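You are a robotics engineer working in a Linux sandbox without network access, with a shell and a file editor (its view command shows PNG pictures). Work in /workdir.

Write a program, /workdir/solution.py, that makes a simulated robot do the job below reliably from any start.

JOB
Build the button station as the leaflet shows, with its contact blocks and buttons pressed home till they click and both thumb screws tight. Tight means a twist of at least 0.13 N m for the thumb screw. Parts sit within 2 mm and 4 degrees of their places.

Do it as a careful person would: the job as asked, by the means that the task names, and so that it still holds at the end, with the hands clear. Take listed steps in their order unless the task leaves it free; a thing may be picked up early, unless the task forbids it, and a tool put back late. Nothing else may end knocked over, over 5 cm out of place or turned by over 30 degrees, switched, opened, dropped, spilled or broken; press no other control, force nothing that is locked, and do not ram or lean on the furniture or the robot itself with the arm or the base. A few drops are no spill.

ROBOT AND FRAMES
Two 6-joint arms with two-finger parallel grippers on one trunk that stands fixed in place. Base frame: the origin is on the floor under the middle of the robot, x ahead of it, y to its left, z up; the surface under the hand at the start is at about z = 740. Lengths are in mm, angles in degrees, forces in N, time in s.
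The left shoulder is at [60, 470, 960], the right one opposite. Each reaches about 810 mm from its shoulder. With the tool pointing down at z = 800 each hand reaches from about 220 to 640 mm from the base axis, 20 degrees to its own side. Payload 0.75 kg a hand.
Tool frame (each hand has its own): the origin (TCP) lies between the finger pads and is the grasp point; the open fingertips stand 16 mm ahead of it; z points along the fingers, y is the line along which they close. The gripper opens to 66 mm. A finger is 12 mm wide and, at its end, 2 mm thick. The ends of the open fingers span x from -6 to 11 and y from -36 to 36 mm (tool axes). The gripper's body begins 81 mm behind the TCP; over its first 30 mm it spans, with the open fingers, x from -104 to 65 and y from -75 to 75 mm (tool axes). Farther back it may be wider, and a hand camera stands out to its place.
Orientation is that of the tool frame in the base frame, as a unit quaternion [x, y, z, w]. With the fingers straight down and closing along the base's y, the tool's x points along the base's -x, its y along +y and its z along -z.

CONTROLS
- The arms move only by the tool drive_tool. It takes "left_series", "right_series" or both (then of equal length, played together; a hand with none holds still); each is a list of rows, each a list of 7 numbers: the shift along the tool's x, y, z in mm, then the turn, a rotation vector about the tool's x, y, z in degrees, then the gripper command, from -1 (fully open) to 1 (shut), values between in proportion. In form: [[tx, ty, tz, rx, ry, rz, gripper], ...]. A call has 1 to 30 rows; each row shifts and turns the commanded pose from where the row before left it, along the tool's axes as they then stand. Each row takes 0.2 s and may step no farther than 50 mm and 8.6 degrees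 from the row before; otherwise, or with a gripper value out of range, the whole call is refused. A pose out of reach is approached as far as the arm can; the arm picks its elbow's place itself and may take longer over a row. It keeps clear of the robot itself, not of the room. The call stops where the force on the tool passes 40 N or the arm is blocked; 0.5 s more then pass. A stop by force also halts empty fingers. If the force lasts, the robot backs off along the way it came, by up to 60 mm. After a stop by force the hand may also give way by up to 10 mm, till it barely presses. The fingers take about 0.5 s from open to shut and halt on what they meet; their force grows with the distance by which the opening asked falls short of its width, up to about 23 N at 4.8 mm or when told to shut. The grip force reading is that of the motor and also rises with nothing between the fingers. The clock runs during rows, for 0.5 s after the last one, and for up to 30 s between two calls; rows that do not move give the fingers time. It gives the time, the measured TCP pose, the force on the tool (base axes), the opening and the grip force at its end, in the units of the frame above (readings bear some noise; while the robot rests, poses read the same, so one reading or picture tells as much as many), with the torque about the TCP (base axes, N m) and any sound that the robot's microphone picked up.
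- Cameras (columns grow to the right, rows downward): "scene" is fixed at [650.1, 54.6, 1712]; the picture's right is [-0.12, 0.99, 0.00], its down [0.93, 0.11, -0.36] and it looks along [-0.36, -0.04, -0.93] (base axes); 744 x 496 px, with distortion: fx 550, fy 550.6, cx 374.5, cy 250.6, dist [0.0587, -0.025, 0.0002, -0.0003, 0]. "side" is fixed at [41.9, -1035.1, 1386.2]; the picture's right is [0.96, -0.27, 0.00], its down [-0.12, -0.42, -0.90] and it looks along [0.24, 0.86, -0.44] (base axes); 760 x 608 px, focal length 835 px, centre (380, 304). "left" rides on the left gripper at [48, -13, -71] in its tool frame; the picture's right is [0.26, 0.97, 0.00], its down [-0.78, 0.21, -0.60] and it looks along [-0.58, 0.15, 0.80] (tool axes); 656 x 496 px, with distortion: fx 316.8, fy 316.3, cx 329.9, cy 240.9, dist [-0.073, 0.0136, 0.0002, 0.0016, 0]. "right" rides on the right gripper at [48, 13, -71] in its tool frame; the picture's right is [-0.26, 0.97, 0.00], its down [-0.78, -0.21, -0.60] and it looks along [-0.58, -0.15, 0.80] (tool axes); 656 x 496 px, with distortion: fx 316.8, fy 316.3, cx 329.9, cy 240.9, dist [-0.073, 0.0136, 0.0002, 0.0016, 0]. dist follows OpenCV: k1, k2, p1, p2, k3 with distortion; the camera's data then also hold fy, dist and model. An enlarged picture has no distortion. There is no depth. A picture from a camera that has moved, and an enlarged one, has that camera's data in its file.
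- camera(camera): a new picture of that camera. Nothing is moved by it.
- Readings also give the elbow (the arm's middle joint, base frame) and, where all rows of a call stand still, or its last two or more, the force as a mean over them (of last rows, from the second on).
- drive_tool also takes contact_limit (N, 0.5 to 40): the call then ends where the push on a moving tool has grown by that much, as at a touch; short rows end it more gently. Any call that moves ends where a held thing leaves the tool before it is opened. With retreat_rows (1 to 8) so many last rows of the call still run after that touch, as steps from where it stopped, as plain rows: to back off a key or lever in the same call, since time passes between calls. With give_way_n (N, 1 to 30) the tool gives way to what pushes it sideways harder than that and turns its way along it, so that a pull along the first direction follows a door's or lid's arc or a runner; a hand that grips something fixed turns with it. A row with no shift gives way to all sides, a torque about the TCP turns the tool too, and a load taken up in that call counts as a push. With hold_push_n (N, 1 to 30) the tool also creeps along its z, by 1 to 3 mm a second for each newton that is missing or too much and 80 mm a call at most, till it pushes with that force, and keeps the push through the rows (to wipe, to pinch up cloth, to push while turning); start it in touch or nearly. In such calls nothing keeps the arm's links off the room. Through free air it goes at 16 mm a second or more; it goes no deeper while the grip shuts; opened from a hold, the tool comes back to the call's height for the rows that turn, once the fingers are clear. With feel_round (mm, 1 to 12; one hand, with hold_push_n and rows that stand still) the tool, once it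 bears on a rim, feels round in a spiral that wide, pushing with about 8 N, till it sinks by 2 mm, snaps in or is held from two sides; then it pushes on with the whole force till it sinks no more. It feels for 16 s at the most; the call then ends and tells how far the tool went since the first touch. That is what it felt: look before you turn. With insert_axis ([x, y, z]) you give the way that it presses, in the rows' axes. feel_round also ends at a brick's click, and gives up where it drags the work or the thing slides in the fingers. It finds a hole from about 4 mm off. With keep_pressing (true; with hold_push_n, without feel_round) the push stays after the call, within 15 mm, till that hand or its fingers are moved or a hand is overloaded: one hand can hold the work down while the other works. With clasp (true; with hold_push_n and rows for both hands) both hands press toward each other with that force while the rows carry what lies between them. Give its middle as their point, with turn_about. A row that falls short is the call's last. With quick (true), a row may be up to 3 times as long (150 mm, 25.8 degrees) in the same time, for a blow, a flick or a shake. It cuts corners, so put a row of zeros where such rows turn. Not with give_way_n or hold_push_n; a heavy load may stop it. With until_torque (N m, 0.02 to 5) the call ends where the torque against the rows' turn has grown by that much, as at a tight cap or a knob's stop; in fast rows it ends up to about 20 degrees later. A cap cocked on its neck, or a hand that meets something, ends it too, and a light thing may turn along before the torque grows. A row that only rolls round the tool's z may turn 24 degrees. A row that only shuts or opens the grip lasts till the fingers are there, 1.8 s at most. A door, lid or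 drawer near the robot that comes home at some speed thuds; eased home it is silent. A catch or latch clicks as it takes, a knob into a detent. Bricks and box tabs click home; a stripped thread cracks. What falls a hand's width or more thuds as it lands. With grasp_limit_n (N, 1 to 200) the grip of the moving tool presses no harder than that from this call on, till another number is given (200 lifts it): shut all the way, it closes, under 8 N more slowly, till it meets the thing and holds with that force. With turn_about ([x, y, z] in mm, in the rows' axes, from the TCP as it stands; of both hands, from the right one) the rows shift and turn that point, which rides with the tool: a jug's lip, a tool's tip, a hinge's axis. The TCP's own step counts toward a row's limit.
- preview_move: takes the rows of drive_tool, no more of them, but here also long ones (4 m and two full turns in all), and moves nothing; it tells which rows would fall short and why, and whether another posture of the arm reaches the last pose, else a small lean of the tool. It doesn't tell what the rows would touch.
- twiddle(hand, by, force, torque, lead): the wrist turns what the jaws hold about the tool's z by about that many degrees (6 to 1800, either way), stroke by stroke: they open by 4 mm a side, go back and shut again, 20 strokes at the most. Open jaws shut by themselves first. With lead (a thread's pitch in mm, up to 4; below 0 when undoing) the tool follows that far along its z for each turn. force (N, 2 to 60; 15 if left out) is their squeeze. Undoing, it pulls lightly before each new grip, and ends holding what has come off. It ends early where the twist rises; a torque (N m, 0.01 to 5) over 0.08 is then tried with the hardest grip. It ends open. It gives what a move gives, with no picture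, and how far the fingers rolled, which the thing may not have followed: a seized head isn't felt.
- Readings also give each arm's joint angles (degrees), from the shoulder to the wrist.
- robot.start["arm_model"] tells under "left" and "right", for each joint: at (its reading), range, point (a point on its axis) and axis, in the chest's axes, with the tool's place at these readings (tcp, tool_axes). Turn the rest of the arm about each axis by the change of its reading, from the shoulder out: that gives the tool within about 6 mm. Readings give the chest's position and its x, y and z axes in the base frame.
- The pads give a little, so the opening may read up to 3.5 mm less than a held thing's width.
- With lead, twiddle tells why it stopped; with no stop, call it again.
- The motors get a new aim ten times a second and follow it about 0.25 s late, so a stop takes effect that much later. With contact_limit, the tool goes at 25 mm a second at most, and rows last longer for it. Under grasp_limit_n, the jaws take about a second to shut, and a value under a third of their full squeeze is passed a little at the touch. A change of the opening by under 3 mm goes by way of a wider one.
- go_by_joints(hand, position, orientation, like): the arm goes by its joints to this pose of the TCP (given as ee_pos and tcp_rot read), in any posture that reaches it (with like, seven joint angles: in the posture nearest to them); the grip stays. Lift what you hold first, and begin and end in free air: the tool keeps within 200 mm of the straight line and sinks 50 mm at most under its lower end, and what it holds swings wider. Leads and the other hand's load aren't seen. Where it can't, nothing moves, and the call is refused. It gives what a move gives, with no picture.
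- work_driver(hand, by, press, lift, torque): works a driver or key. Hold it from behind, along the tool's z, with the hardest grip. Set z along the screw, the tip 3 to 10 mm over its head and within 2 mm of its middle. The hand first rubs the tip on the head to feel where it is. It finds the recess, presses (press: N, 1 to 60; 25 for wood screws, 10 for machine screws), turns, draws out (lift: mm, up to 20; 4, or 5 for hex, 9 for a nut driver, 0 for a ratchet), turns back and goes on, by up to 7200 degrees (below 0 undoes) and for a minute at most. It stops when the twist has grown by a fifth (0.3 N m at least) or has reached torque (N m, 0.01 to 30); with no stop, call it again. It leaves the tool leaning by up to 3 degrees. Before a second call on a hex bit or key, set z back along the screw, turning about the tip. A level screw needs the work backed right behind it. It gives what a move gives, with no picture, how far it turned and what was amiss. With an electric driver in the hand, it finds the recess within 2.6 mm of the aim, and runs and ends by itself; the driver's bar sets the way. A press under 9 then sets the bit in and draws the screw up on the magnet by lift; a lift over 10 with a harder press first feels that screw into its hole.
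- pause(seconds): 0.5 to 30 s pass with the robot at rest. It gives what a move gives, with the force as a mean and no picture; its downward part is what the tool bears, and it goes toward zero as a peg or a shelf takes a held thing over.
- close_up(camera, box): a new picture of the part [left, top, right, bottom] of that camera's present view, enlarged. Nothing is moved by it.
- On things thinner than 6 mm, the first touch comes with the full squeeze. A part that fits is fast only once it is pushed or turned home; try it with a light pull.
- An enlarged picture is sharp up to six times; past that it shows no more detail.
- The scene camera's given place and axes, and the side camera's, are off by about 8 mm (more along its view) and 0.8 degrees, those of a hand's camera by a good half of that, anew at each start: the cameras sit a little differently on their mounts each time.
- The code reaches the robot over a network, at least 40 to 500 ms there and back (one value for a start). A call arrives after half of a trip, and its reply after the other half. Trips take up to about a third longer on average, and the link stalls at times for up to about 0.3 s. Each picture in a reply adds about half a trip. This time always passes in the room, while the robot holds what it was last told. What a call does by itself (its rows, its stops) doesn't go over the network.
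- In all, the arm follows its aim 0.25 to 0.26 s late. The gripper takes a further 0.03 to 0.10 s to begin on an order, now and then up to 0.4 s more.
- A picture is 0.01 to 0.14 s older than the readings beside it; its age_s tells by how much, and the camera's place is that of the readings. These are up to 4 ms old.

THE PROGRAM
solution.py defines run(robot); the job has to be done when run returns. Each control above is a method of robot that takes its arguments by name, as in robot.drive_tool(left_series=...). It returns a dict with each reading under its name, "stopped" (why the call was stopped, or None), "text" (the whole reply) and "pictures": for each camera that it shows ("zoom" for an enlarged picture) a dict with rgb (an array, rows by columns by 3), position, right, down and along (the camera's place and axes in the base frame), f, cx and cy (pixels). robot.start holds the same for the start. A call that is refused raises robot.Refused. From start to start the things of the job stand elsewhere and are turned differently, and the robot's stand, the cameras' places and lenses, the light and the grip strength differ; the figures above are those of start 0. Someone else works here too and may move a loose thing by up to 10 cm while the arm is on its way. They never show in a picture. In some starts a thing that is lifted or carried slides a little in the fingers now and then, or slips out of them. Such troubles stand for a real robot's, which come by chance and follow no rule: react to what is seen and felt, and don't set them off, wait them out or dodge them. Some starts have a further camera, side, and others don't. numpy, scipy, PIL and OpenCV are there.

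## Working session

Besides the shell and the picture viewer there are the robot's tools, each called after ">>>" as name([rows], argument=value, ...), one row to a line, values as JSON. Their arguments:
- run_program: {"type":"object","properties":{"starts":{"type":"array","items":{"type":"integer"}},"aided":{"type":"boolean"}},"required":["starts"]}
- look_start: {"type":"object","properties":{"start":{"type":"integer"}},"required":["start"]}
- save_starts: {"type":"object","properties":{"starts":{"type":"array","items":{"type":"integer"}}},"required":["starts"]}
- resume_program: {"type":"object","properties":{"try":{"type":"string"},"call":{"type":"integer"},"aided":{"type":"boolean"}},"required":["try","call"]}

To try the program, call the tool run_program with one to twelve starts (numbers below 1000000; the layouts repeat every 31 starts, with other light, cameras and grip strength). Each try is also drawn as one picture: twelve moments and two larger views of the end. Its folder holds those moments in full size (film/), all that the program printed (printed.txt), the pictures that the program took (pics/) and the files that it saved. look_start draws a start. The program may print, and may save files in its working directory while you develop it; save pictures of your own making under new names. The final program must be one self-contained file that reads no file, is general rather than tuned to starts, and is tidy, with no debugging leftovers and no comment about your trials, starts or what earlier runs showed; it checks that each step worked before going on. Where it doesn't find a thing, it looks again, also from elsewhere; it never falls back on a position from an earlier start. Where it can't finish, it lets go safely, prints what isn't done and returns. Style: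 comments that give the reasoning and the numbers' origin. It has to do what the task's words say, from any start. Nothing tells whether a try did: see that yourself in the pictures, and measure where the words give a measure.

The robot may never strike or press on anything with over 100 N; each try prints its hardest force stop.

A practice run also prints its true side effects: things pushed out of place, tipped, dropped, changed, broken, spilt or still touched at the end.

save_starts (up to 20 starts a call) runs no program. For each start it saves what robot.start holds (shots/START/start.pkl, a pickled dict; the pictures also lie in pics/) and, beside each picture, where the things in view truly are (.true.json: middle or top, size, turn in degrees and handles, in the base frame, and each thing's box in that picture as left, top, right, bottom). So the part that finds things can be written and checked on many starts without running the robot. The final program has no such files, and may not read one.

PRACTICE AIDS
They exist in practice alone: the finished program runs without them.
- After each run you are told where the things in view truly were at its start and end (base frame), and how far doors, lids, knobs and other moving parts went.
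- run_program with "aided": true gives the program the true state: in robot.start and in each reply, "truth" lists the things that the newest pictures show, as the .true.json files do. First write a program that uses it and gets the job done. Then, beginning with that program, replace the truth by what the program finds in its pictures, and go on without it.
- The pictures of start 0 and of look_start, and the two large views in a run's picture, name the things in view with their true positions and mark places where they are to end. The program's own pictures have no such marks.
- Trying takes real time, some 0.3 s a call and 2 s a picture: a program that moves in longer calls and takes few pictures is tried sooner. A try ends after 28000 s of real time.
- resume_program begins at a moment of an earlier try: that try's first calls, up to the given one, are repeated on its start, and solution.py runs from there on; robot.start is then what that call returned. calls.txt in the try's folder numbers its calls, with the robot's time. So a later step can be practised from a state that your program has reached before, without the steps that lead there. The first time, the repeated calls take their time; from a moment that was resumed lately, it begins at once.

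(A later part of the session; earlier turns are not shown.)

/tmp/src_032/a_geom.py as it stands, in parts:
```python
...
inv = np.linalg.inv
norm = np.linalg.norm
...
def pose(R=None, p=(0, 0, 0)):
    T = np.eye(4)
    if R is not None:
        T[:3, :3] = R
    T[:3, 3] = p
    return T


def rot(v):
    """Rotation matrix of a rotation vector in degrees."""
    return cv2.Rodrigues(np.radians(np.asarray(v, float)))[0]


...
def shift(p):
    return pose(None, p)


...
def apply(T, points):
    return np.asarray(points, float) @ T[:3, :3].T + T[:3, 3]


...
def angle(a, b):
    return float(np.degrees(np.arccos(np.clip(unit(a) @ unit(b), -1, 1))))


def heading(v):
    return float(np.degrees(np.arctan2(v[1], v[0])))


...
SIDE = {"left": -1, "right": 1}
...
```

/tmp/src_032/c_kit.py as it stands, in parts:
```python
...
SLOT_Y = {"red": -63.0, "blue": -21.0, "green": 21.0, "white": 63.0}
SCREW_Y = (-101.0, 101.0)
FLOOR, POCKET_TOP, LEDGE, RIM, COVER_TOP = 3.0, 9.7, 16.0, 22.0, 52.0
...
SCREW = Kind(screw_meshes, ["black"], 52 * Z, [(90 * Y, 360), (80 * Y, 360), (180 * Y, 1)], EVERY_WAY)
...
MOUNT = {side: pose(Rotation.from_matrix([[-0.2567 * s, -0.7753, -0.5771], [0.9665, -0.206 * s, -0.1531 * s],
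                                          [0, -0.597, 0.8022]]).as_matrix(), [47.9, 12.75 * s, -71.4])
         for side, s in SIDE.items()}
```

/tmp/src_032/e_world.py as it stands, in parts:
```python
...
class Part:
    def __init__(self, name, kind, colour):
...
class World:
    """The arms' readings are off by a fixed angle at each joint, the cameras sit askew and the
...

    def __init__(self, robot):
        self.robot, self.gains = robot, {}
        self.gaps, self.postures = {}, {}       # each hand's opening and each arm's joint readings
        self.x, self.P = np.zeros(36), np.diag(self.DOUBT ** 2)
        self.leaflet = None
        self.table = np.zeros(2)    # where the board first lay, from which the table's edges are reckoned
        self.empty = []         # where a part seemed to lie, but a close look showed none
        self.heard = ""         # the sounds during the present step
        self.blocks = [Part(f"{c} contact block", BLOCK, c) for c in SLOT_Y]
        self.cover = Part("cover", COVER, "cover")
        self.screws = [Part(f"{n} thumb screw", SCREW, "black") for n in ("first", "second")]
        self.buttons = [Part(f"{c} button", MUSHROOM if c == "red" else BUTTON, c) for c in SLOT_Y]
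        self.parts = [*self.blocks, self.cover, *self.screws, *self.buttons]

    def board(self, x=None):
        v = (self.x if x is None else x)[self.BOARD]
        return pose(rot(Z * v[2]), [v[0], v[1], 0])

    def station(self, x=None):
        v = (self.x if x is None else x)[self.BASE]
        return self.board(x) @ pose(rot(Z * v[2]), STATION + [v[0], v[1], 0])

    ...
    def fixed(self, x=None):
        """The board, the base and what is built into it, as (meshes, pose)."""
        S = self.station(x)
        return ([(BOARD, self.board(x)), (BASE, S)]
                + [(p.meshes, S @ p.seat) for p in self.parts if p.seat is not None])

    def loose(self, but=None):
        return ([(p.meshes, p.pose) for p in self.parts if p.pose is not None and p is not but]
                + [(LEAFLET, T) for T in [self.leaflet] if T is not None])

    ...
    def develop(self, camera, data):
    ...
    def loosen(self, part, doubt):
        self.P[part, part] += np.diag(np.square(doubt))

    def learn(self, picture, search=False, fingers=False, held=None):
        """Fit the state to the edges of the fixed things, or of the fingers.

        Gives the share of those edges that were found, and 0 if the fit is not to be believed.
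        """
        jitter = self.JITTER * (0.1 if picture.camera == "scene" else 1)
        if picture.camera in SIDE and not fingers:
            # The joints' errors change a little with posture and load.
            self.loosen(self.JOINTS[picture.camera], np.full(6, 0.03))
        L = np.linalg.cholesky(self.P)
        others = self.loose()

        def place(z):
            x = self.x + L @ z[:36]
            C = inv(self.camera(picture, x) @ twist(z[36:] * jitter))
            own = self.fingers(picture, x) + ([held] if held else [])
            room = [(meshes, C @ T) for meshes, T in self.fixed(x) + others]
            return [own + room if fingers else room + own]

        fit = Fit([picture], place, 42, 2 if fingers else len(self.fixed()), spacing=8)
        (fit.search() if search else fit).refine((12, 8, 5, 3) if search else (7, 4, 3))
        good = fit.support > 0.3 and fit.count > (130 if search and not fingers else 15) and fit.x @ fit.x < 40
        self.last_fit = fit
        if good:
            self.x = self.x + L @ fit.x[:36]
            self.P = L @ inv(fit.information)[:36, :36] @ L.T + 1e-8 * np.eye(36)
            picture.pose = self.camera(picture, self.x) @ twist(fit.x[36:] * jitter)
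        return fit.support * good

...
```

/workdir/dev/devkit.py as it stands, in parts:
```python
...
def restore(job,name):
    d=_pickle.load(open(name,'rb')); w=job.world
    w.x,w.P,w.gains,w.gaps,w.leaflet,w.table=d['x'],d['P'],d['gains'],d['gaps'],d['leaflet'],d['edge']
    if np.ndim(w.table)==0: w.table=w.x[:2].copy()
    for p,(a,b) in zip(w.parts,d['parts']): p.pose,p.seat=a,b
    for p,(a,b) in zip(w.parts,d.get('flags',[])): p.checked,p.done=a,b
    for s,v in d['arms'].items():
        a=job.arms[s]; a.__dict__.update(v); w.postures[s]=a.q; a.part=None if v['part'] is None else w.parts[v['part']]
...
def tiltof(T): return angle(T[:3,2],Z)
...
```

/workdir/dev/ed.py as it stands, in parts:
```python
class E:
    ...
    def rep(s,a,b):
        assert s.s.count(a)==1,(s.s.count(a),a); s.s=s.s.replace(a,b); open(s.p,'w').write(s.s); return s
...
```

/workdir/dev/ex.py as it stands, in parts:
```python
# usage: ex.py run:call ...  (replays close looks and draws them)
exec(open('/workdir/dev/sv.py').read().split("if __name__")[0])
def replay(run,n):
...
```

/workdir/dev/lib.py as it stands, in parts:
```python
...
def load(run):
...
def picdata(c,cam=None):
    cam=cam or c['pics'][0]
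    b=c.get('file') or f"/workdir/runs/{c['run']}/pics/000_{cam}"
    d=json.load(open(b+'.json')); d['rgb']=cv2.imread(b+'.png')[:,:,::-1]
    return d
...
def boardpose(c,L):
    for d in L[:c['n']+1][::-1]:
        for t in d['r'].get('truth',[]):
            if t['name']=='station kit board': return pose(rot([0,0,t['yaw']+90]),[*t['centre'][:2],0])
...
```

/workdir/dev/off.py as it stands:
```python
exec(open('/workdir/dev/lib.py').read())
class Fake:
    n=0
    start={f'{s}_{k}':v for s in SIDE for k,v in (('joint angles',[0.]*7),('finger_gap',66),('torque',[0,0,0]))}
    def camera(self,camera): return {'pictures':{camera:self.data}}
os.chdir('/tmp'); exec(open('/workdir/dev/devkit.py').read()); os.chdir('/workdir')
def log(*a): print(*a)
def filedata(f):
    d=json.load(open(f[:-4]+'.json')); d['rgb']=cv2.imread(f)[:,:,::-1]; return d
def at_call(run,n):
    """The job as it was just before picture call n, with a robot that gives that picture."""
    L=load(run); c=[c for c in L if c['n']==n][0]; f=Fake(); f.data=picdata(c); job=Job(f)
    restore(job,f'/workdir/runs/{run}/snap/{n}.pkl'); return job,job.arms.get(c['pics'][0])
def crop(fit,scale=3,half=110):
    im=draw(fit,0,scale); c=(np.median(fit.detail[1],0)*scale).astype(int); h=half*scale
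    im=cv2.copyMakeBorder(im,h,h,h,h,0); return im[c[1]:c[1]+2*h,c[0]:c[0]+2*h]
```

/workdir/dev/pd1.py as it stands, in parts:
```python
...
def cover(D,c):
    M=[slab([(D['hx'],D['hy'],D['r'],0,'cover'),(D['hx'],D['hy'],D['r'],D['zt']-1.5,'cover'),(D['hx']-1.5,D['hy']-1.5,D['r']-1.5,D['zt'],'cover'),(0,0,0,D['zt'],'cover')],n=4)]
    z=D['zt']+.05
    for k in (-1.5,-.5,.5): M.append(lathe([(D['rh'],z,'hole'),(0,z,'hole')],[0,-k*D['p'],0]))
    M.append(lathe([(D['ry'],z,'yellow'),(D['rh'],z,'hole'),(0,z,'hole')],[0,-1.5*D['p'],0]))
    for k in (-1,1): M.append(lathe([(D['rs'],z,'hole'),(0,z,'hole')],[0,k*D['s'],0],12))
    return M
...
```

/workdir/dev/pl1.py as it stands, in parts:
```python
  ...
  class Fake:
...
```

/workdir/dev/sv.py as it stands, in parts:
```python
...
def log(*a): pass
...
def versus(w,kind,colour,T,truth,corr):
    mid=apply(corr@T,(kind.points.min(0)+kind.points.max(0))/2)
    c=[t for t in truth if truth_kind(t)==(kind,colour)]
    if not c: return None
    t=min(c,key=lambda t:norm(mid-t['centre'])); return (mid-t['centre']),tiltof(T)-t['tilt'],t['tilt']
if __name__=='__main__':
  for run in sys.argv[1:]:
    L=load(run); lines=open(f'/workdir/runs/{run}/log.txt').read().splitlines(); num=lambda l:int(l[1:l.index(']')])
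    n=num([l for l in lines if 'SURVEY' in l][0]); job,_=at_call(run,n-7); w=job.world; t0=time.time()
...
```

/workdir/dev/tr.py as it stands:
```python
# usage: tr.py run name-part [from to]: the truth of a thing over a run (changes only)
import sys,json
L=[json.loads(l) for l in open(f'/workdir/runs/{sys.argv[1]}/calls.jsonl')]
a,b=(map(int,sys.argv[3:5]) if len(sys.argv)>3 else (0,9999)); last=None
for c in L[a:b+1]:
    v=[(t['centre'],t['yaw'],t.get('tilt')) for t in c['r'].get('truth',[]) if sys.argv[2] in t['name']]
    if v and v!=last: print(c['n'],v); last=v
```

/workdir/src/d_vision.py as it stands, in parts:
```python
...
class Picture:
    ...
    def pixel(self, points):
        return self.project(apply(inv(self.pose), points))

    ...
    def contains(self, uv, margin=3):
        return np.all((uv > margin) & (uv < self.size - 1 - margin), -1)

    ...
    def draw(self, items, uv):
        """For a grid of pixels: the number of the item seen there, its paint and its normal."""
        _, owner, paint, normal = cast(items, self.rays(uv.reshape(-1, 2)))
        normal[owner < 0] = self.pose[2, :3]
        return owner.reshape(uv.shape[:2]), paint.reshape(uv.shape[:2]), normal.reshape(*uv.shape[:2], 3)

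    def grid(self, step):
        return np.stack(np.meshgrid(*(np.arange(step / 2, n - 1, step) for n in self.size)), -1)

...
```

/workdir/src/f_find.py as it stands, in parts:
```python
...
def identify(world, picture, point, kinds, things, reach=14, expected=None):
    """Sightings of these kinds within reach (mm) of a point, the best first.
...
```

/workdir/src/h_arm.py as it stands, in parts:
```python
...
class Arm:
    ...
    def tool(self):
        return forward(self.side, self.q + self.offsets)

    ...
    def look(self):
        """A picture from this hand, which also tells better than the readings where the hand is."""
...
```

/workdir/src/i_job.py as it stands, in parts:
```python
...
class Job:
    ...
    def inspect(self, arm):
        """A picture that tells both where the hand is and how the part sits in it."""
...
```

View /workdir/view/a.png

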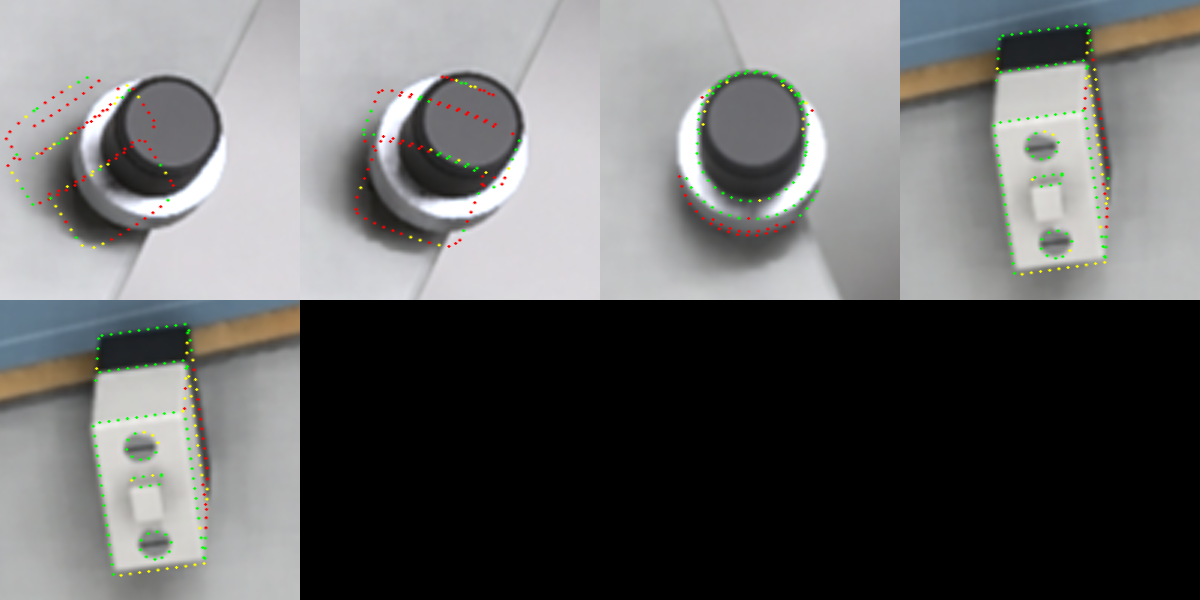

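```bash
cd /workdir; export OMP_NUM_THREADS=1; for x in "207 120 200" "206 168 236" "205 255 360"; do set -- $x; echo == $1; awk -F'[][]' -v A=$2 -v B=$3 '$2>=A && $2<=B' runs/032_start$1/log.txt | grep -v ' learn \|found' | awk '/ aim /{a=$0; n++; next} {if(a) print n" aims, last "a; a="";n=0; print}' | cut -c1-130; done; python dev/tr.py 032_start207 thumb 128 200 | cut -c1-90
```

```text
== 207
8 aims, last [136] aim [ 0.3 -1.2  2.2] [ 0.6  0.  -0.   0.  -0.1 -0.2 -0.1] sup 0.85
[138] stand [ -1.3 101.1  52.6] 4.1 sup 0.84
[138] TROUBLE the first thumb screw has missed its hole 
[142] MOVE first thumb screw  held left final 6.7 w 19.1 tilt 50 54 at [391. 171. 881.]  cpu 87
4 aims, last [150] aim [ 0.2 -0.1  1.7] [ 0.4  0.  -0.   0.   0.1  0.  -0.2] sup 0.81
[152] stand [  3.1 100.6  52.7] 1.4 sup 0.82
[152] TROUBLE the first thumb screw has missed its hole 
[156] MOVE first thumb screw  held left final 6.9 w 19.1 tilt 55 54 at [390. 169. 879.]  cpu 90
5 aims, last [166] aim [-0.5 -0.5 -0.3] [ 0.9  0.  -0.   0.   0.1 -0.2 -0.1] sup 0.83
[168] stand [  2.9 101.   52.9] 1.2 sup 0.78
[168] TROUBLE the first thumb screw has missed its hole 
[172] MOVE first thumb screw  held left final 7.9 w 19.1 tilt 55 56 at [393. 170. 881.]  cpu 92
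3 aims, last [178] aim [ 0.3 -0.   1.5] [ 0.5  0.  -0.   0.   0.1  0.  -0.3] sup 0.80
[180] stand [ -0.2 101.4  52.8] 1.9 sup 0.74
[180] TROUBLE the first thumb screw has missed its hole 
[184] MOVE first thumb screw  held left stage 21.8 w 19.1 tilt 57 32 at [390. 170. 880.] ([469.0, 56.0], 90) cpu 96
[190] MOVE first thumb screw   left final 3.7 w 19.5 tilt 40 50 at [480. 117. 766.]  cpu 97
[193] MOVE first thumb screw checked  left final 3.3 w 19.5 tilt 40 50 at [477. 116. 766.]  cpu 100
[197] take off [ 0.4 -0.7 -0.5  0.9  0.1  0.5]
== 206
[170] take off [-0.2 -1.6 -0.1  1.1 -0.1  0.2]
5 aims, last [182] aim [-0.7  1.  -3.4] [ 0.3  0.   0.   0.   0.1  0.  -0.1] sup 0.86
[184] stand [ 0.8 99.6 54.2] 4.3 sup 0.83
[184] TROUBLE the first thumb screw has missed its hole 
[188] MOVE first thumb screw  held left final 4.0 w 19.1 tilt 50 54 at [449. 118. 878.]  cpu 120
5 aims, last [198] aim [ 0.3  0.2 -0.6] [ 0.6  0.   0.   0.  -0.2  0.   0.1] sup 0.86
[200] stand [  1.3 100.4  53.7] 1.2 sup 0.80
[200] TROUBLE the first thumb screw has missed its hole 
[204] MOVE first thumb screw  held left final 4.1 w 19.1 tilt 54 55 at [445. 119. 880.]  cpu 123
6 aims, last [216] aim [ 0.6  0.2 -0.3] [ 1.   0.   0.   0.  -0.3  0.1  0.2] sup 0.86
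[218] stand [  0.9 101.   52.8] 1.1 sup 0.73
[218] TROUBLE the first thumb screw has missed its hole 
[222] MOVE first thumb screw  held left final 5.4 w 19.1 tilt 57 57 at [444. 120. 878.]  cpu 126
4 aims, last [230] aim [-1.   1.9 -4.7] [ 0.8  0.   0.   0.   0.2  0.  -0.5] sup 0.84
[232] stand [ -3.1 100.7  42.9] 1.8 sup 0.88
== 205
[256] twist 0.26
[259] MOVE second thumb screw   right final 8.4 w 19.5 tilt 26 65 at [ 527. -172.  768.]  cpu 121
[263] MOVE second thumb screw checked  right final 11.9 w 19.5 tilt 25 65 at [ 524. -177.  768.]  cpu 125
[267] take off [ 0.4 -1.7 -0.7  0.6  1.   0.2]
[270] TROUBLE the second thumb screw has slid in the jaws 
[274] MOVE second thumb screw  held right final 11.2 w 19.1 tilt 63 66 at [382. -37. 883.]  cpu 127
6 aims, last [286] aim [-0.4  1.   1.3] [ 1.   0.  -0.   0.   0.1 -0.2 -0. ] sup 0.86
[288] stand [   0.7 -100.8   50.8] 0.9 sup 0.86
[288] TROUBLE the second thumb screw has missed its hole 
[292] MOVE second thumb screw  held right final 10.9 w 19.0 tilt 65 66 at [385. -37. 872.]  cpu 132
5 aims, last [302] aim [-0.6 -1.6 -4.3] [ 0.8  0.   0.   0.   0.2  0.  -0.3] sup 0.87
[304] stand [  -0.4 -100.2   50.9] 2.2 sup 0.87
[304] TROUBLE the second thumb screw has missed its hole 
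[308] MOVE second thumb screw  held right final 11.6 w 19.1 tilt 65 66 at [385. -35. 871.]  cpu 136
5 aims, last [318] aim [ 0.3 -0.1 -0.7] [ 0.8  0.   0.   0.  -0.2  0.1  0.1] sup 0.89
[320] stand [   1.1 -100.1   50.8] 0.1 sup 0.88
[322] stand [  2.1 -99.9  50.7] 0.6 sup 0.85
[322] TROUBLE the second thumb screw has missed its hole 
[326] MOVE second thumb screw  held right stage 12.7 w 19.1 tilt 66 23 at [387. -36. 871.] ([433.0, -116.0], 90) cpu 140
[333] MOVE second thumb screw   right final 3.3 w 19.5 tilt 40 50 at [ 371. -116.  766.]  cpu 142
[336] MOVE second thumb screw checked  right final 3.3 w 19.5 tilt 40 50 at [ 370. -117.  766.]  cpu 144
[340] take off [ 1.7 -2.  -0.4  0.3  0.2  0.5]
[341] take off [ 1.6 -1.5  0.   0.   0.2  0.1]
[345] TROUBLE the second thumb screw has slid in the jaws 
[349] MOVE second thumb screw  held right final 9.6 w 19.4 tilt 49 51 at [389. -33. 883.]  cpu 147
3 aims, last [355] aim [ 0.1 -0.   1.7] [ 0.6  0.  -0.   0.   0.1  0.1 -0.2] sup 0.91
[357] stand [  -0.4 -101.6   44.6] 0.3 sup 0.89
128 [([397.0, 172.0, 838.0], 103.0, 1), ([586.0, -20.0, 759.0], 2.0, 90)]
130 [([397.0, 172.0, 838.0], 103.0, 2), ([586.0, -20.0, 759.0], 2.0, 90)]
132 [([399.0, 174.0, 835.0], 103.0, 0), ([586.0, -20.0, 759.0], 2.0, 90)]
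134 [([401.0, 172.0, 836.0], 103.0, 1), ([586.0, -20.0, 759.0], 2.0, 90)]
136 [([400.0, 174.0, 835.0], 103.0, 1), ([586.0, -20.0, 759.0], 2.0, 90)]
138 [([400.0, 174.0, 830.0], 102.0, 3), ([586.0, -20.0, 759.0], 2.0, 90)]
144 [([402.0, 172.0, 855.0], 103.0, 1), ([586.0, -20.0, 759.0], 2.0, 90)]
146 [([400.0, 175.0, 835.0], 104.0, 1), ([586.0, -20.0, 759.0], 2.0, 90)]
148 [([401.0, 172.0, 835.0], 103.0, 1), ([586.0, -20.0, 759.0], 2.0, 90)]
150 [([401.0, 173.0, 835.0], 103.0, 1), ([586.0, -20.0, 759.0], 2.0, 90)]
152 [([401.0, 174.0, 830.0], 103.0, 1), ([586.0, -20.0, 759.0], 2.0, 90)]
158 [([398.0, 174.0, 852.0], 103.0, 2), ([586.0, -20.0, 759.0], 2.0, 90)]
160 [([400.0, 175.0, 837.0], 104.0, 1), ([586.0, -20.0, 759.0], 2.0, 90)]
162 [([399.0, 175.0, 836.0], 103.0, 1), ([586.0, -20.0, 759.0], 2.0, 90)]
164 [([401.0, 172.0, 837.0], 103.0, 1), ([586.0, -20.0, 759.0], 2.0, 90)]
166 [([401.0, 174.0, 837.0], 103.0, 1), ([586.0, -20.0, 759.0], 2.0, 90)]
168 [([401.0, 174.0, 830.0], 103.0, 5), ([586.0, -20.0, 759.0], 2.0, 90)]
174 [([396.0, 174.0, 854.0], 103.0, 4), ([586.0, -20.0, 759.0], 2.0, 90)]
176 [([398.0, 174.0, 835.0], 104.0, 4), ([586.0, -20.0, 759.0], 2.0, 90)]
178 [([398.0, 173.0, 835.0], 104.0, 4), ([586.0, -20.0, 759.0], 2.0, 90)]
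180 [([398.0, 174.0, 830.0], 103.0, 7), ([586.0, -20.0, 759.0], 2.0, 90)]
186 [([479.0, 90.0, 784.0], 170.0, 96), ([586.0, -20.0, 759.0], 2.0, 90)]
192 [([479.0, 91.0, 759.0], 172.0, 90), ([586.0, -20.0, 759.0], 2.0, 90)]
200 [([400.0, -36.0, 854.0], 106.0, 4), ([586.0, -20.0, 759.0], 2.0, 90)]
```

```bash
cd /workdir; export OMP_NUM_THREADS=1; python dev/tr.py 032_start207 'station cover' 100 215; python dev/tr.py 032_start207 'kit board' 100 215; cat > /tmp/t5.py <<'E'
exec(open('/workdir/dev/off.py').read())
ims=[]
for run,n in (('032_start207',136),('032_start207',138),('032_start207',152),('032_start207',168),('032_start206',184),('032_start206',218),('032_start205',288),('032_start205',322)):
    job,arm=at_call(run,n); w=job.world; pic=job.inspect(arm); T=pic.tool@inv(arm.hold); S=w.station()
    L=load(run); tr=L[n]['r']['truth']; cov=[t for t in tr if t['name']=='station cover'][0]; sc=min((t for t in tr if 'thumb' in t['name']),key=lambda t:norm(apply(T,29*Z)-t['centre']))
    print(run,n,'est mid',apply(inv(S)@T,28.9*Z).round(1),'true',np.array(sc['centre'])-[*cov['centre'][:2],748.6],'tilt',round(tiltof(T),1),sc['tilt'],'sight',apply(inv(S),pic.pose[:3,3]).round(),w.x[3:6].round(1))
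    c=(pic.pixel(apply(T,22*Z))*2.5).astype(int); im=draw(job.last,0,2.5); fit=w.last_fit
    for p,ww in zip(fit.detail[1],fit.detail[3]): cv2.circle(im,tuple(int(v) for v in ((p+.5)*2.5-.5)*16),14,(255,0,0) if ww>.3 else (255,0,255),-1,cv2.LINE_AA,4)
    im=cv2.copyMakeBorder(im,175,175,175,175,0); ims.append(im[c[1]:c[1]+350,c[0]:c[0]+350])
grid(ims,4)
E
python /tmp/t5.py | grep -v ^learn
```

```text
104 [([390.0, 73.0, 819.0], -90.0, 6)]
106 [([389.0, 74.0, 805.0], -90.0, 6)]
108 [([396.0, 69.0, 783.0], -90.0, 1)]
113 [([396.0, 69.0, 783.0], -90.0, 0)]
104 [([455.0, 70.0, 767.0], -90.0, 0)]
032_start207 136 est mid [  0.8 100.1  86.7] true [  4.  105.   86.4] tilt 0.6 1 sight [-85.  82. 122.] [-0.9  0.7 -0.3]
032_start207 138 est mid [  0.8 100.7  81.4] true [  4.  105.   81.4] tilt 4.1 3 sight [-83.  82. 116.] [-0.9  0.7 -0.3]
032_start207 152 est mid [  2.7 100.   81.6] true [  5.  105.   81.4] tilt 1.4 1 sight [-84.  81. 109.] [-0.9  0.7 -0.3]
032_start207 168 est mid [  3.2 100.5  81.8] true [  5.  105.   81.4] tilt 1.2 5 sight [-82.  82. 109.] [-0.9  0.7 -0.3]
032_start206 184 est mid [ 2.5 98.3 83. ] true [ 8.  99.  81.4] tilt 4.3 5 sight [-88.  83. 127.] [ 0.   0.3 -0.2]
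032_start206 218 est mid [  1.1 100.6  81.7] true [  4.  101.   80.4] tilt 1.1 3 sight [-92.  85. 115.] [ 0.4 -0.1 -0.3]
032_start205 288 est mid [   0.9 -100.4   79.7] true [  -2.  -106.    81.4] tilt 0.9 1 sight [-94. -88.  97.] [ 0.5 -0.1 -0.1]
032_start205 322 est mid [  1.9 -99.7  79.6] true [  -2.  -105.    81.4] tilt 0.6 0 sight [-92. -86.  94.] [ 1. -0.  0.]
```

View /workdir/view/a.png

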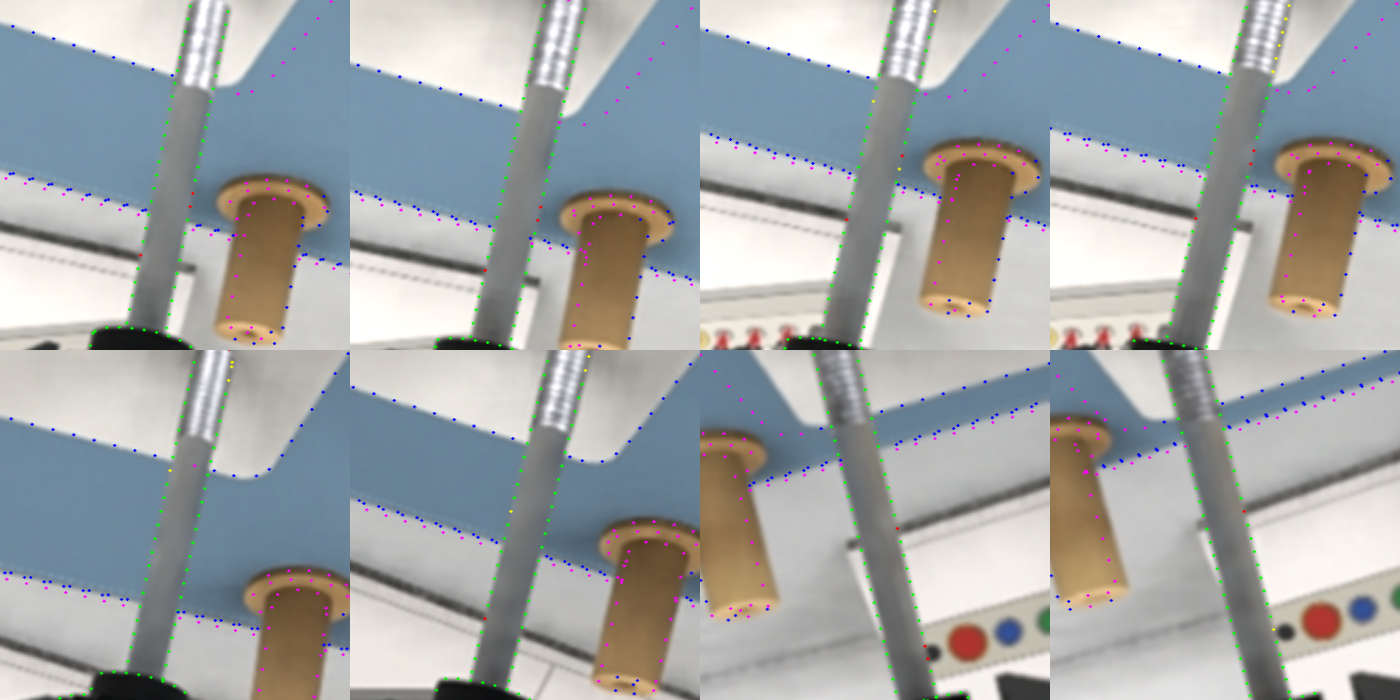

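```bash
cd /workdir; export OMP_NUM_THREADS=1; for x in "207 116 126" "205 264 277" "206 166 175"; do set -- $x; echo == $1; awk -F'[][]' -v A=$2 -v B=$3 '$2>=A && $2<=B' runs/032_start$1/log.txt | grep ' learn ' | sed 's/0\.[0-9]\{6,\}//' | cut -c1-110; done; cat > /tmp/t6.py <<'E'
exec(open('/workdir/dev/off.py').read())
ims=[]
for run,n in (('032_start207',122),('032_start207',136),('032_start205',270),('032_start206',182)):
    job,arm=at_call(run,n); w=job.world; pic=arm.look(); fit=w.last_fit; im=draw(fit,0,1.1); ims.append(im)
    print(np.sqrt(np.diag(w.P))[w.JOINTS[arm.side]].round(2),np.sqrt(np.diag(w.P))[w.MOUNT[arm.side]].round(2),arm.q.round())
grid(ims,2)
E
python /tmp/t6.py | grep -v ^learn
```

```text
== 207
[122] learn left   sup 0.36 n 298 chi 19.8 moved [-1.6  0.6  0.1 -0.  -0.  -0.5] board [452.7  70.2  -0.   -1.
[124] learn left   sup 0.33 n 327 chi 15.9 moved [-0.6 -0.4 -0.4 -0.1  0.  -0.2] board [453.3  70.   -0.   -1.
[126] learn left   sup 0.37 n 326 chi 12.0 moved [-0.3 -0.5 -0.5 -0.1 -0.  -0.1] board [453.6  69.9  -0.1  -1.
== 205
[270] learn right   sup 0.34 n 195 chi 12.6 moved [ 0.   0.1  1.  -0.1 -0.5 -0.1] board [452.8  62.7  -0.2   0
[276] learn right   sup 0.38 n 180 chi 2.7 moved [-0.2  0.1  0.3  0.  -0.2  0. ] board [452.9  62.8  -0.3   0.
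== 206
[166] learn left   sup 0.55 n 268 chi 7.7 moved [-0.5 -0.5 -0.4  0.2 -0.  -0.1] board [506.7  21.5   0.3  -0.6
[173] learn left   sup 0.41 n 297 chi 5.7 moved [ 1.  -0.2  0.2  0.   0.1  0.1] board [506.3  21.5   0.3  -0.6
[175] learn left   sup 0.39 n 314 chi 1.1 moved [ 0.3 -0.2  0.2 -0.   0.   0. ] board [506.2  21.5   0.3  -0.6
[0.1  0.08 0.09 0.06 0.05 0.11] [0.11 0.07 0.12 0.03 0.05 0.05] [ 60.  15. 122. -76.  41. 117.]
[0.11 0.09 0.09 0.08 0.07 0.11] [0.11 0.07 0.12 0.03 0.05 0.05] [ 59.  18. 122. -82.  40. 122.]
[0.08 0.16 0.27 0.09 0.14 0.15] [0.15 0.12 0.12 0.08 0.08 0.04] [ 72.  38.  92. -78.  59. 124.]
[0.13 0.09 0.1  0.08 0.08 0.1 ] [0.09 0.07 0.11 0.02 0.04 0.05] [ 57.  28. 102. -72.  43. 106.]
```

View /workdir/view/a.png

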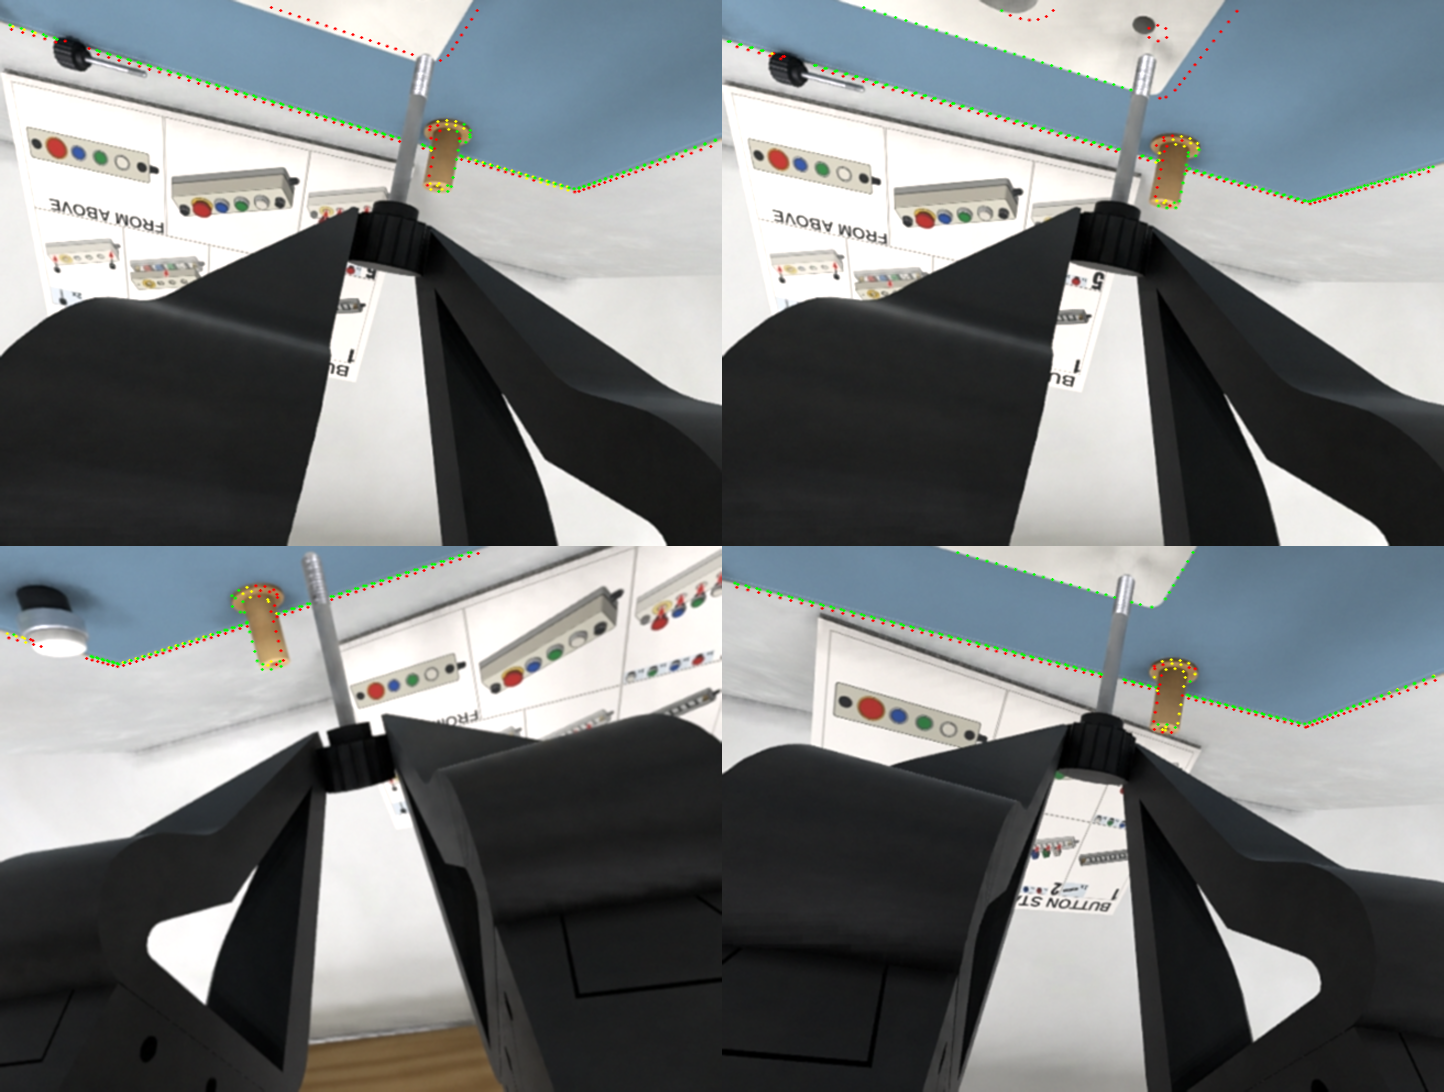

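```bash
cd /workdir; export OMP_NUM_THREADS=1; cat > /tmp/e5.py <<'E'
exec(open('/workdir/dev/ed.py').read())
w=E('src/e_world.py')
w.rep('''            # The joints' errors change a little with posture and load.
            self.loosen(self.JOINTS[picture.camera], np.full(6, 0.03))
''','''            # The joints' errors change with posture and load.
            moved = norm(picture.q - self.looked.get(picture.camera, picture.q))
            self.loosen(self.JOINTS[picture.camera], np.full(6, 0.03 + self.DRIFT * min(moved, 150)))
            self.looked[picture.camera] = picture.q
''')
w.rep("else (7, 4, 3))","else self.REACH)")
w.rep("    def __init__(self, robot):\n","    DRIFT, REACH = 0.002, (14, 7, 4, 3)\n\n    def __init__(self, robot):\n")
w.rep("        self.x, self.P = np.zeros(36)","        self.looked = {}        # the readings at each hand's last picture\n        self.x, self.P = np.zeros(36)")
E
python /tmp/e5.py; cat > dev/kf.py <<'E'
# usage: kf.py drift reach runs...: replays a run's hand pictures up to the buttons with its own filter
exec(open('/workdir/dev/sv.py').read().split("if __name__")[0])
World.DRIFT=float(sys.argv[1]); World.REACH=eval(sys.argv[2]); rows=[]
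for run in sys.argv[3:]:
    L=load(run); lines=open(f'/workdir/runs/{run}/log.txt').read().splitlines(); num=lambda l:int(l[1:l.index(']')])
    n0=num([l for l in lines if 'SURVEY' in l][0]); aims={num(l) for l in lines if '] aim ' in l}; founds={num(l):l for l in lines if '] found ' in l}
    f=Fake(); job=Job(f); w=job.world; state=None; held=None; streak=0
    for c in L[n0+1:]:
        if c['call']!='camera' or c['pics'][0] not in SIDE: continue
        n=c['n']; restore(job,f'/workdir/runs/{run}/snap/{n}.pkl'); f.data=picdata(c); arm=job.arms[c['pics'][0]]
        if state: w.x,w.P=state
        if held and held is not arm.part: w.loosen(World.BOARD,[1,1,.2]); w.loosen(World.BASE,[.3,.3,.15])
        streak=streak+1 if held is arm.part else 0; held=arm.part
        if not held and n not in founds and streak>1 or held and streak>5: continue
        tr=c['r']['truth']; B=boardpose(c,L); corr=B@inv(w.board())
        pic=job.inspect(arm) if held else arm.look(); state=w.x,w.P; sup=w.last_fit.support
        st=[t for t in tr if t['name']=='station cover']
        if held and n in aims and w.cover.done and st:
            corr=pose(rot(Z*(st[0]['yaw']+90)),[*st[0]['centre'][:2],748.6])@inv(w.station())
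            v=versus(w,held.kind,held.colour,pic.tool@inv(arm.hold),tr,corr)
            if v: rows.append((run,n,'screw' if held.kind is SCREW else 'button',sup,v[0]))
        elif n in founds and 'cover' not in founds[n]:
            part=[p for p in w.parts if p.name in founds[n]][0]
            F=[s for s in identify(w,pic,part.centre,[part.kind],w.fixed()+w.loose(but=part),14,(part.colour,part.pose)) if s.plain and s.support>.33]
            v=F and versus(w,part.kind,part.colour,F[0].pose,tr,B@inv(w.board()))
            if v: rows.append((run,n,'look',sup,v[0]))
        else: rows.append((run,n,'other',sup,np.zeros(3)))
for k in ('screw','button','look','other'):
    e=np.array([norm(r[4][:2]) for r in rows if r[2]==k]); print(sys.argv[1:3],k,len(e),'xy',np.percentile(e,[50,75,90,100]).round(1),'sup',np.percentile([r[3] for r in rows if r[2]==k],[0,10,50]).round(2))
print({run[-3:]:round(float(np.mean([norm(r[4][:2]) for r in rows if r[2]=='screw' and r[0]==run])),1) for run in sys.argv[3:]},flush=True)
E
R="032_start205 032_start206 032_start207 032_start178 032_start198"; time (python dev/kf.py 0 '(7,4,3)' $R > /tmp/k0.txt 2>&1 & python dev/kf.py 0.002 '(14,7,4,3)' $R > /tmp/k1.txt 2>&1; wait); cat /tmp/k0.txt /tmp/k1.txt
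```

```text
['0', '(7,4,3)'] screw 59 xy [1.5 4.4 5.  6.4] sup [0.31 0.35 0.43]
['0', '(7,4,3)'] button 70 xy [0.7 0.9 2.2 4.2] sup [0.51 0.61 0.68]
['0', '(7,4,3)'] look 71 xy [0.9 1.4 1.7 6.4] sup [0.41 0.51 0.63]
['0', '(7,4,3)'] other 188 xy [0. 0. 0. 0.] sup [0.31 0.53 0.63]
{'205': 3.0, '206': 4.1, '207': 2.1, '178': 0.7, '198': 1.4}
['0.002', '(14,7,4,3)'] screw 59 xy [1.5 3.6 5.9 8. ] sup [0.36 0.4  0.46]
['0.002', '(14,7,4,3)'] button 70 xy [0.5 0.8 0.9 2.6] sup [0.61 0.63 0.7 ]
['0.002', '(14,7,4,3)'] look 71 xy [1.  1.5 2.3 4.1] sup [0.46 0.52 0.65]
['0.002', '(14,7,4,3)'] other 188 xy [0. 0. 0. 0.] sup [0.31 0.53 0.64]
{'205': 4.2, '206': 2.8, '207': 1.3, '178': 0.8, '198': 3.6}
real	4m56.954s
user	9m7.336s
sys	0m3.459s
```

```bash
cd /workdir; export OMP_NUM_THREADS=1; cat > dev/kf2.py <<'E'
# usage: kf2.py runs...: for the last aim picture of each screw try, the estimate's error, the holes in view and the outcome
exec(open('/workdir/dev/sv.py').read().split("if __name__")[0])
H=np.array([[0,y,COVER_TOP] for y in (*SLOT_Y.values(),*SCREW_Y)])
for run in sys.argv[1:]:
    L=load(run); lines=open(f'/workdir/runs/{run}/log.txt').read().splitlines(); num=lambda l:int(l[1:l.index(']')]); out=[]
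    for i,l in enumerate(lines):
        if '] stand ' not in l or not any('] aim' in m for m in lines[i-3:i]): continue
        n=num(l); job,arm=at_call(run,n); w=job.world; pic=w.develop(arm.side,job.robot.data); T=arm.tool@inv(arm.hold); S=w.station()
        tr=L[n]['r']['truth']; st=[t for t in tr if t['name']=='station cover']
        if not st: continue
        corr=pose(rot(Z*(st[0]['yaw']+90)),[*st[0]['centre'][:2],748.6])@inv(S); v=versus(w,SCREW,'black',T,tr,corr)
        pic.pose=shift(10*Z)@pic.pose
        seen=int(pic.contains(pic.pixel(apply(S,H)),0).sum()); pitch=angle(arm.tool[:3,2],-Z)*np.sign((pic.pose[2,3]-arm.tool[2,3])-45)
        out.append(f"{seen}h p{pitch:.0f} hd{heading(arm.tool[:,2])*np.sign(apply(inv(S),T[:3,3])[1]):.0f} e{norm(v[0][:2]):.1f}{' MISS' if any('missed' in m for m in lines[i:i+4]) else ''}")
    print(run[-3:],' | '.join(out))
E
python dev/kf2.py $(cd runs; ls -d 032_* 030_start{151,153,154,156,166,168,169})
```

```text
151 1h p-68 hd-0 e0.5 | 2h p-61 hd-0 e2.4
153 1h p-50 hd-1 e2.5 MISS | 2h p-50 hd-0 e2.2 | 1h p-49 hd90 e0.9
154 2h p-51 hd-2 e0.9 | 0h p-52 hd1 e2.0
156 0h p-60 hd0 e2.9 MISS | 0h p-60 hd-1 e3.7 | 0h p-66 hd-0 e5.0 MISS | 0h p-68 hd-1 e3.5 MISS | 1h p-50 hd-1 e1.4
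166 1h p-50 hd-1 e0.8 | 1h p-51 hd0 e1.9
168 4h p49 hd-135 e0.9 | 1h p-50 hd1 e0.7
169 2h p-50 hd0 e1.2 | 1h p-56 hd-0 e0.3
164 1h p-45 hd-0 e1.2 | 1h p-59 hd1 e1.5
178 2h p-51 hd0 e1.9 | 1h p-52 hd0 e0.5 MISS | 1h p-53 hd0 e1.7
180 2h p-44 hd2 e1.9 | 1h p-61 hd1 e1.5
187 
188 5h p62 hd-0 e0.1 | 1h p-58 hd1 e2.7
197 1h p-50 hd-1 e1.8 | 1h p-50 hd1 e2.1
198 1h p-66 hd-1 e1.6 | 2h p-51 hd29 e1.4 MISS | 2h p-51 hd30 e1.3
199 4h p50 hd-135 e0.1 | 0h p-50 hd1 e0.9
205 1h p-61 hd-0 e1.5 | 0h p-65 hd-0 e5.5 MISS | 0h p-65 hd1 e4.2 MISS | 0h p-66 hd-0 e3.9 MISS | 1h p-50 hd1 e1.8
206 0h p-50 hd2 e4.7 MISS | 0h p-54 hd1 e4.7 MISS | 0h p-57 hd1 e3.5 MISS | 1h p-58 hd0 e4.0 | 1h p-57 hd-0 e1.6
207 1h p-50 hd-1 e4.0 MISS | 0h p-55 hd-0 e5.3 MISS | 0h p-55 hd-1 e5.0 MISS | 0h p-57 hd-1 e4.8 MISS | 3h p-45 hd0 e1.9 | 1h p-50 hd44 e1.7
212 5h p-66 hd-89 e0.3 | 6h p-50 hd-105 e0.7
```

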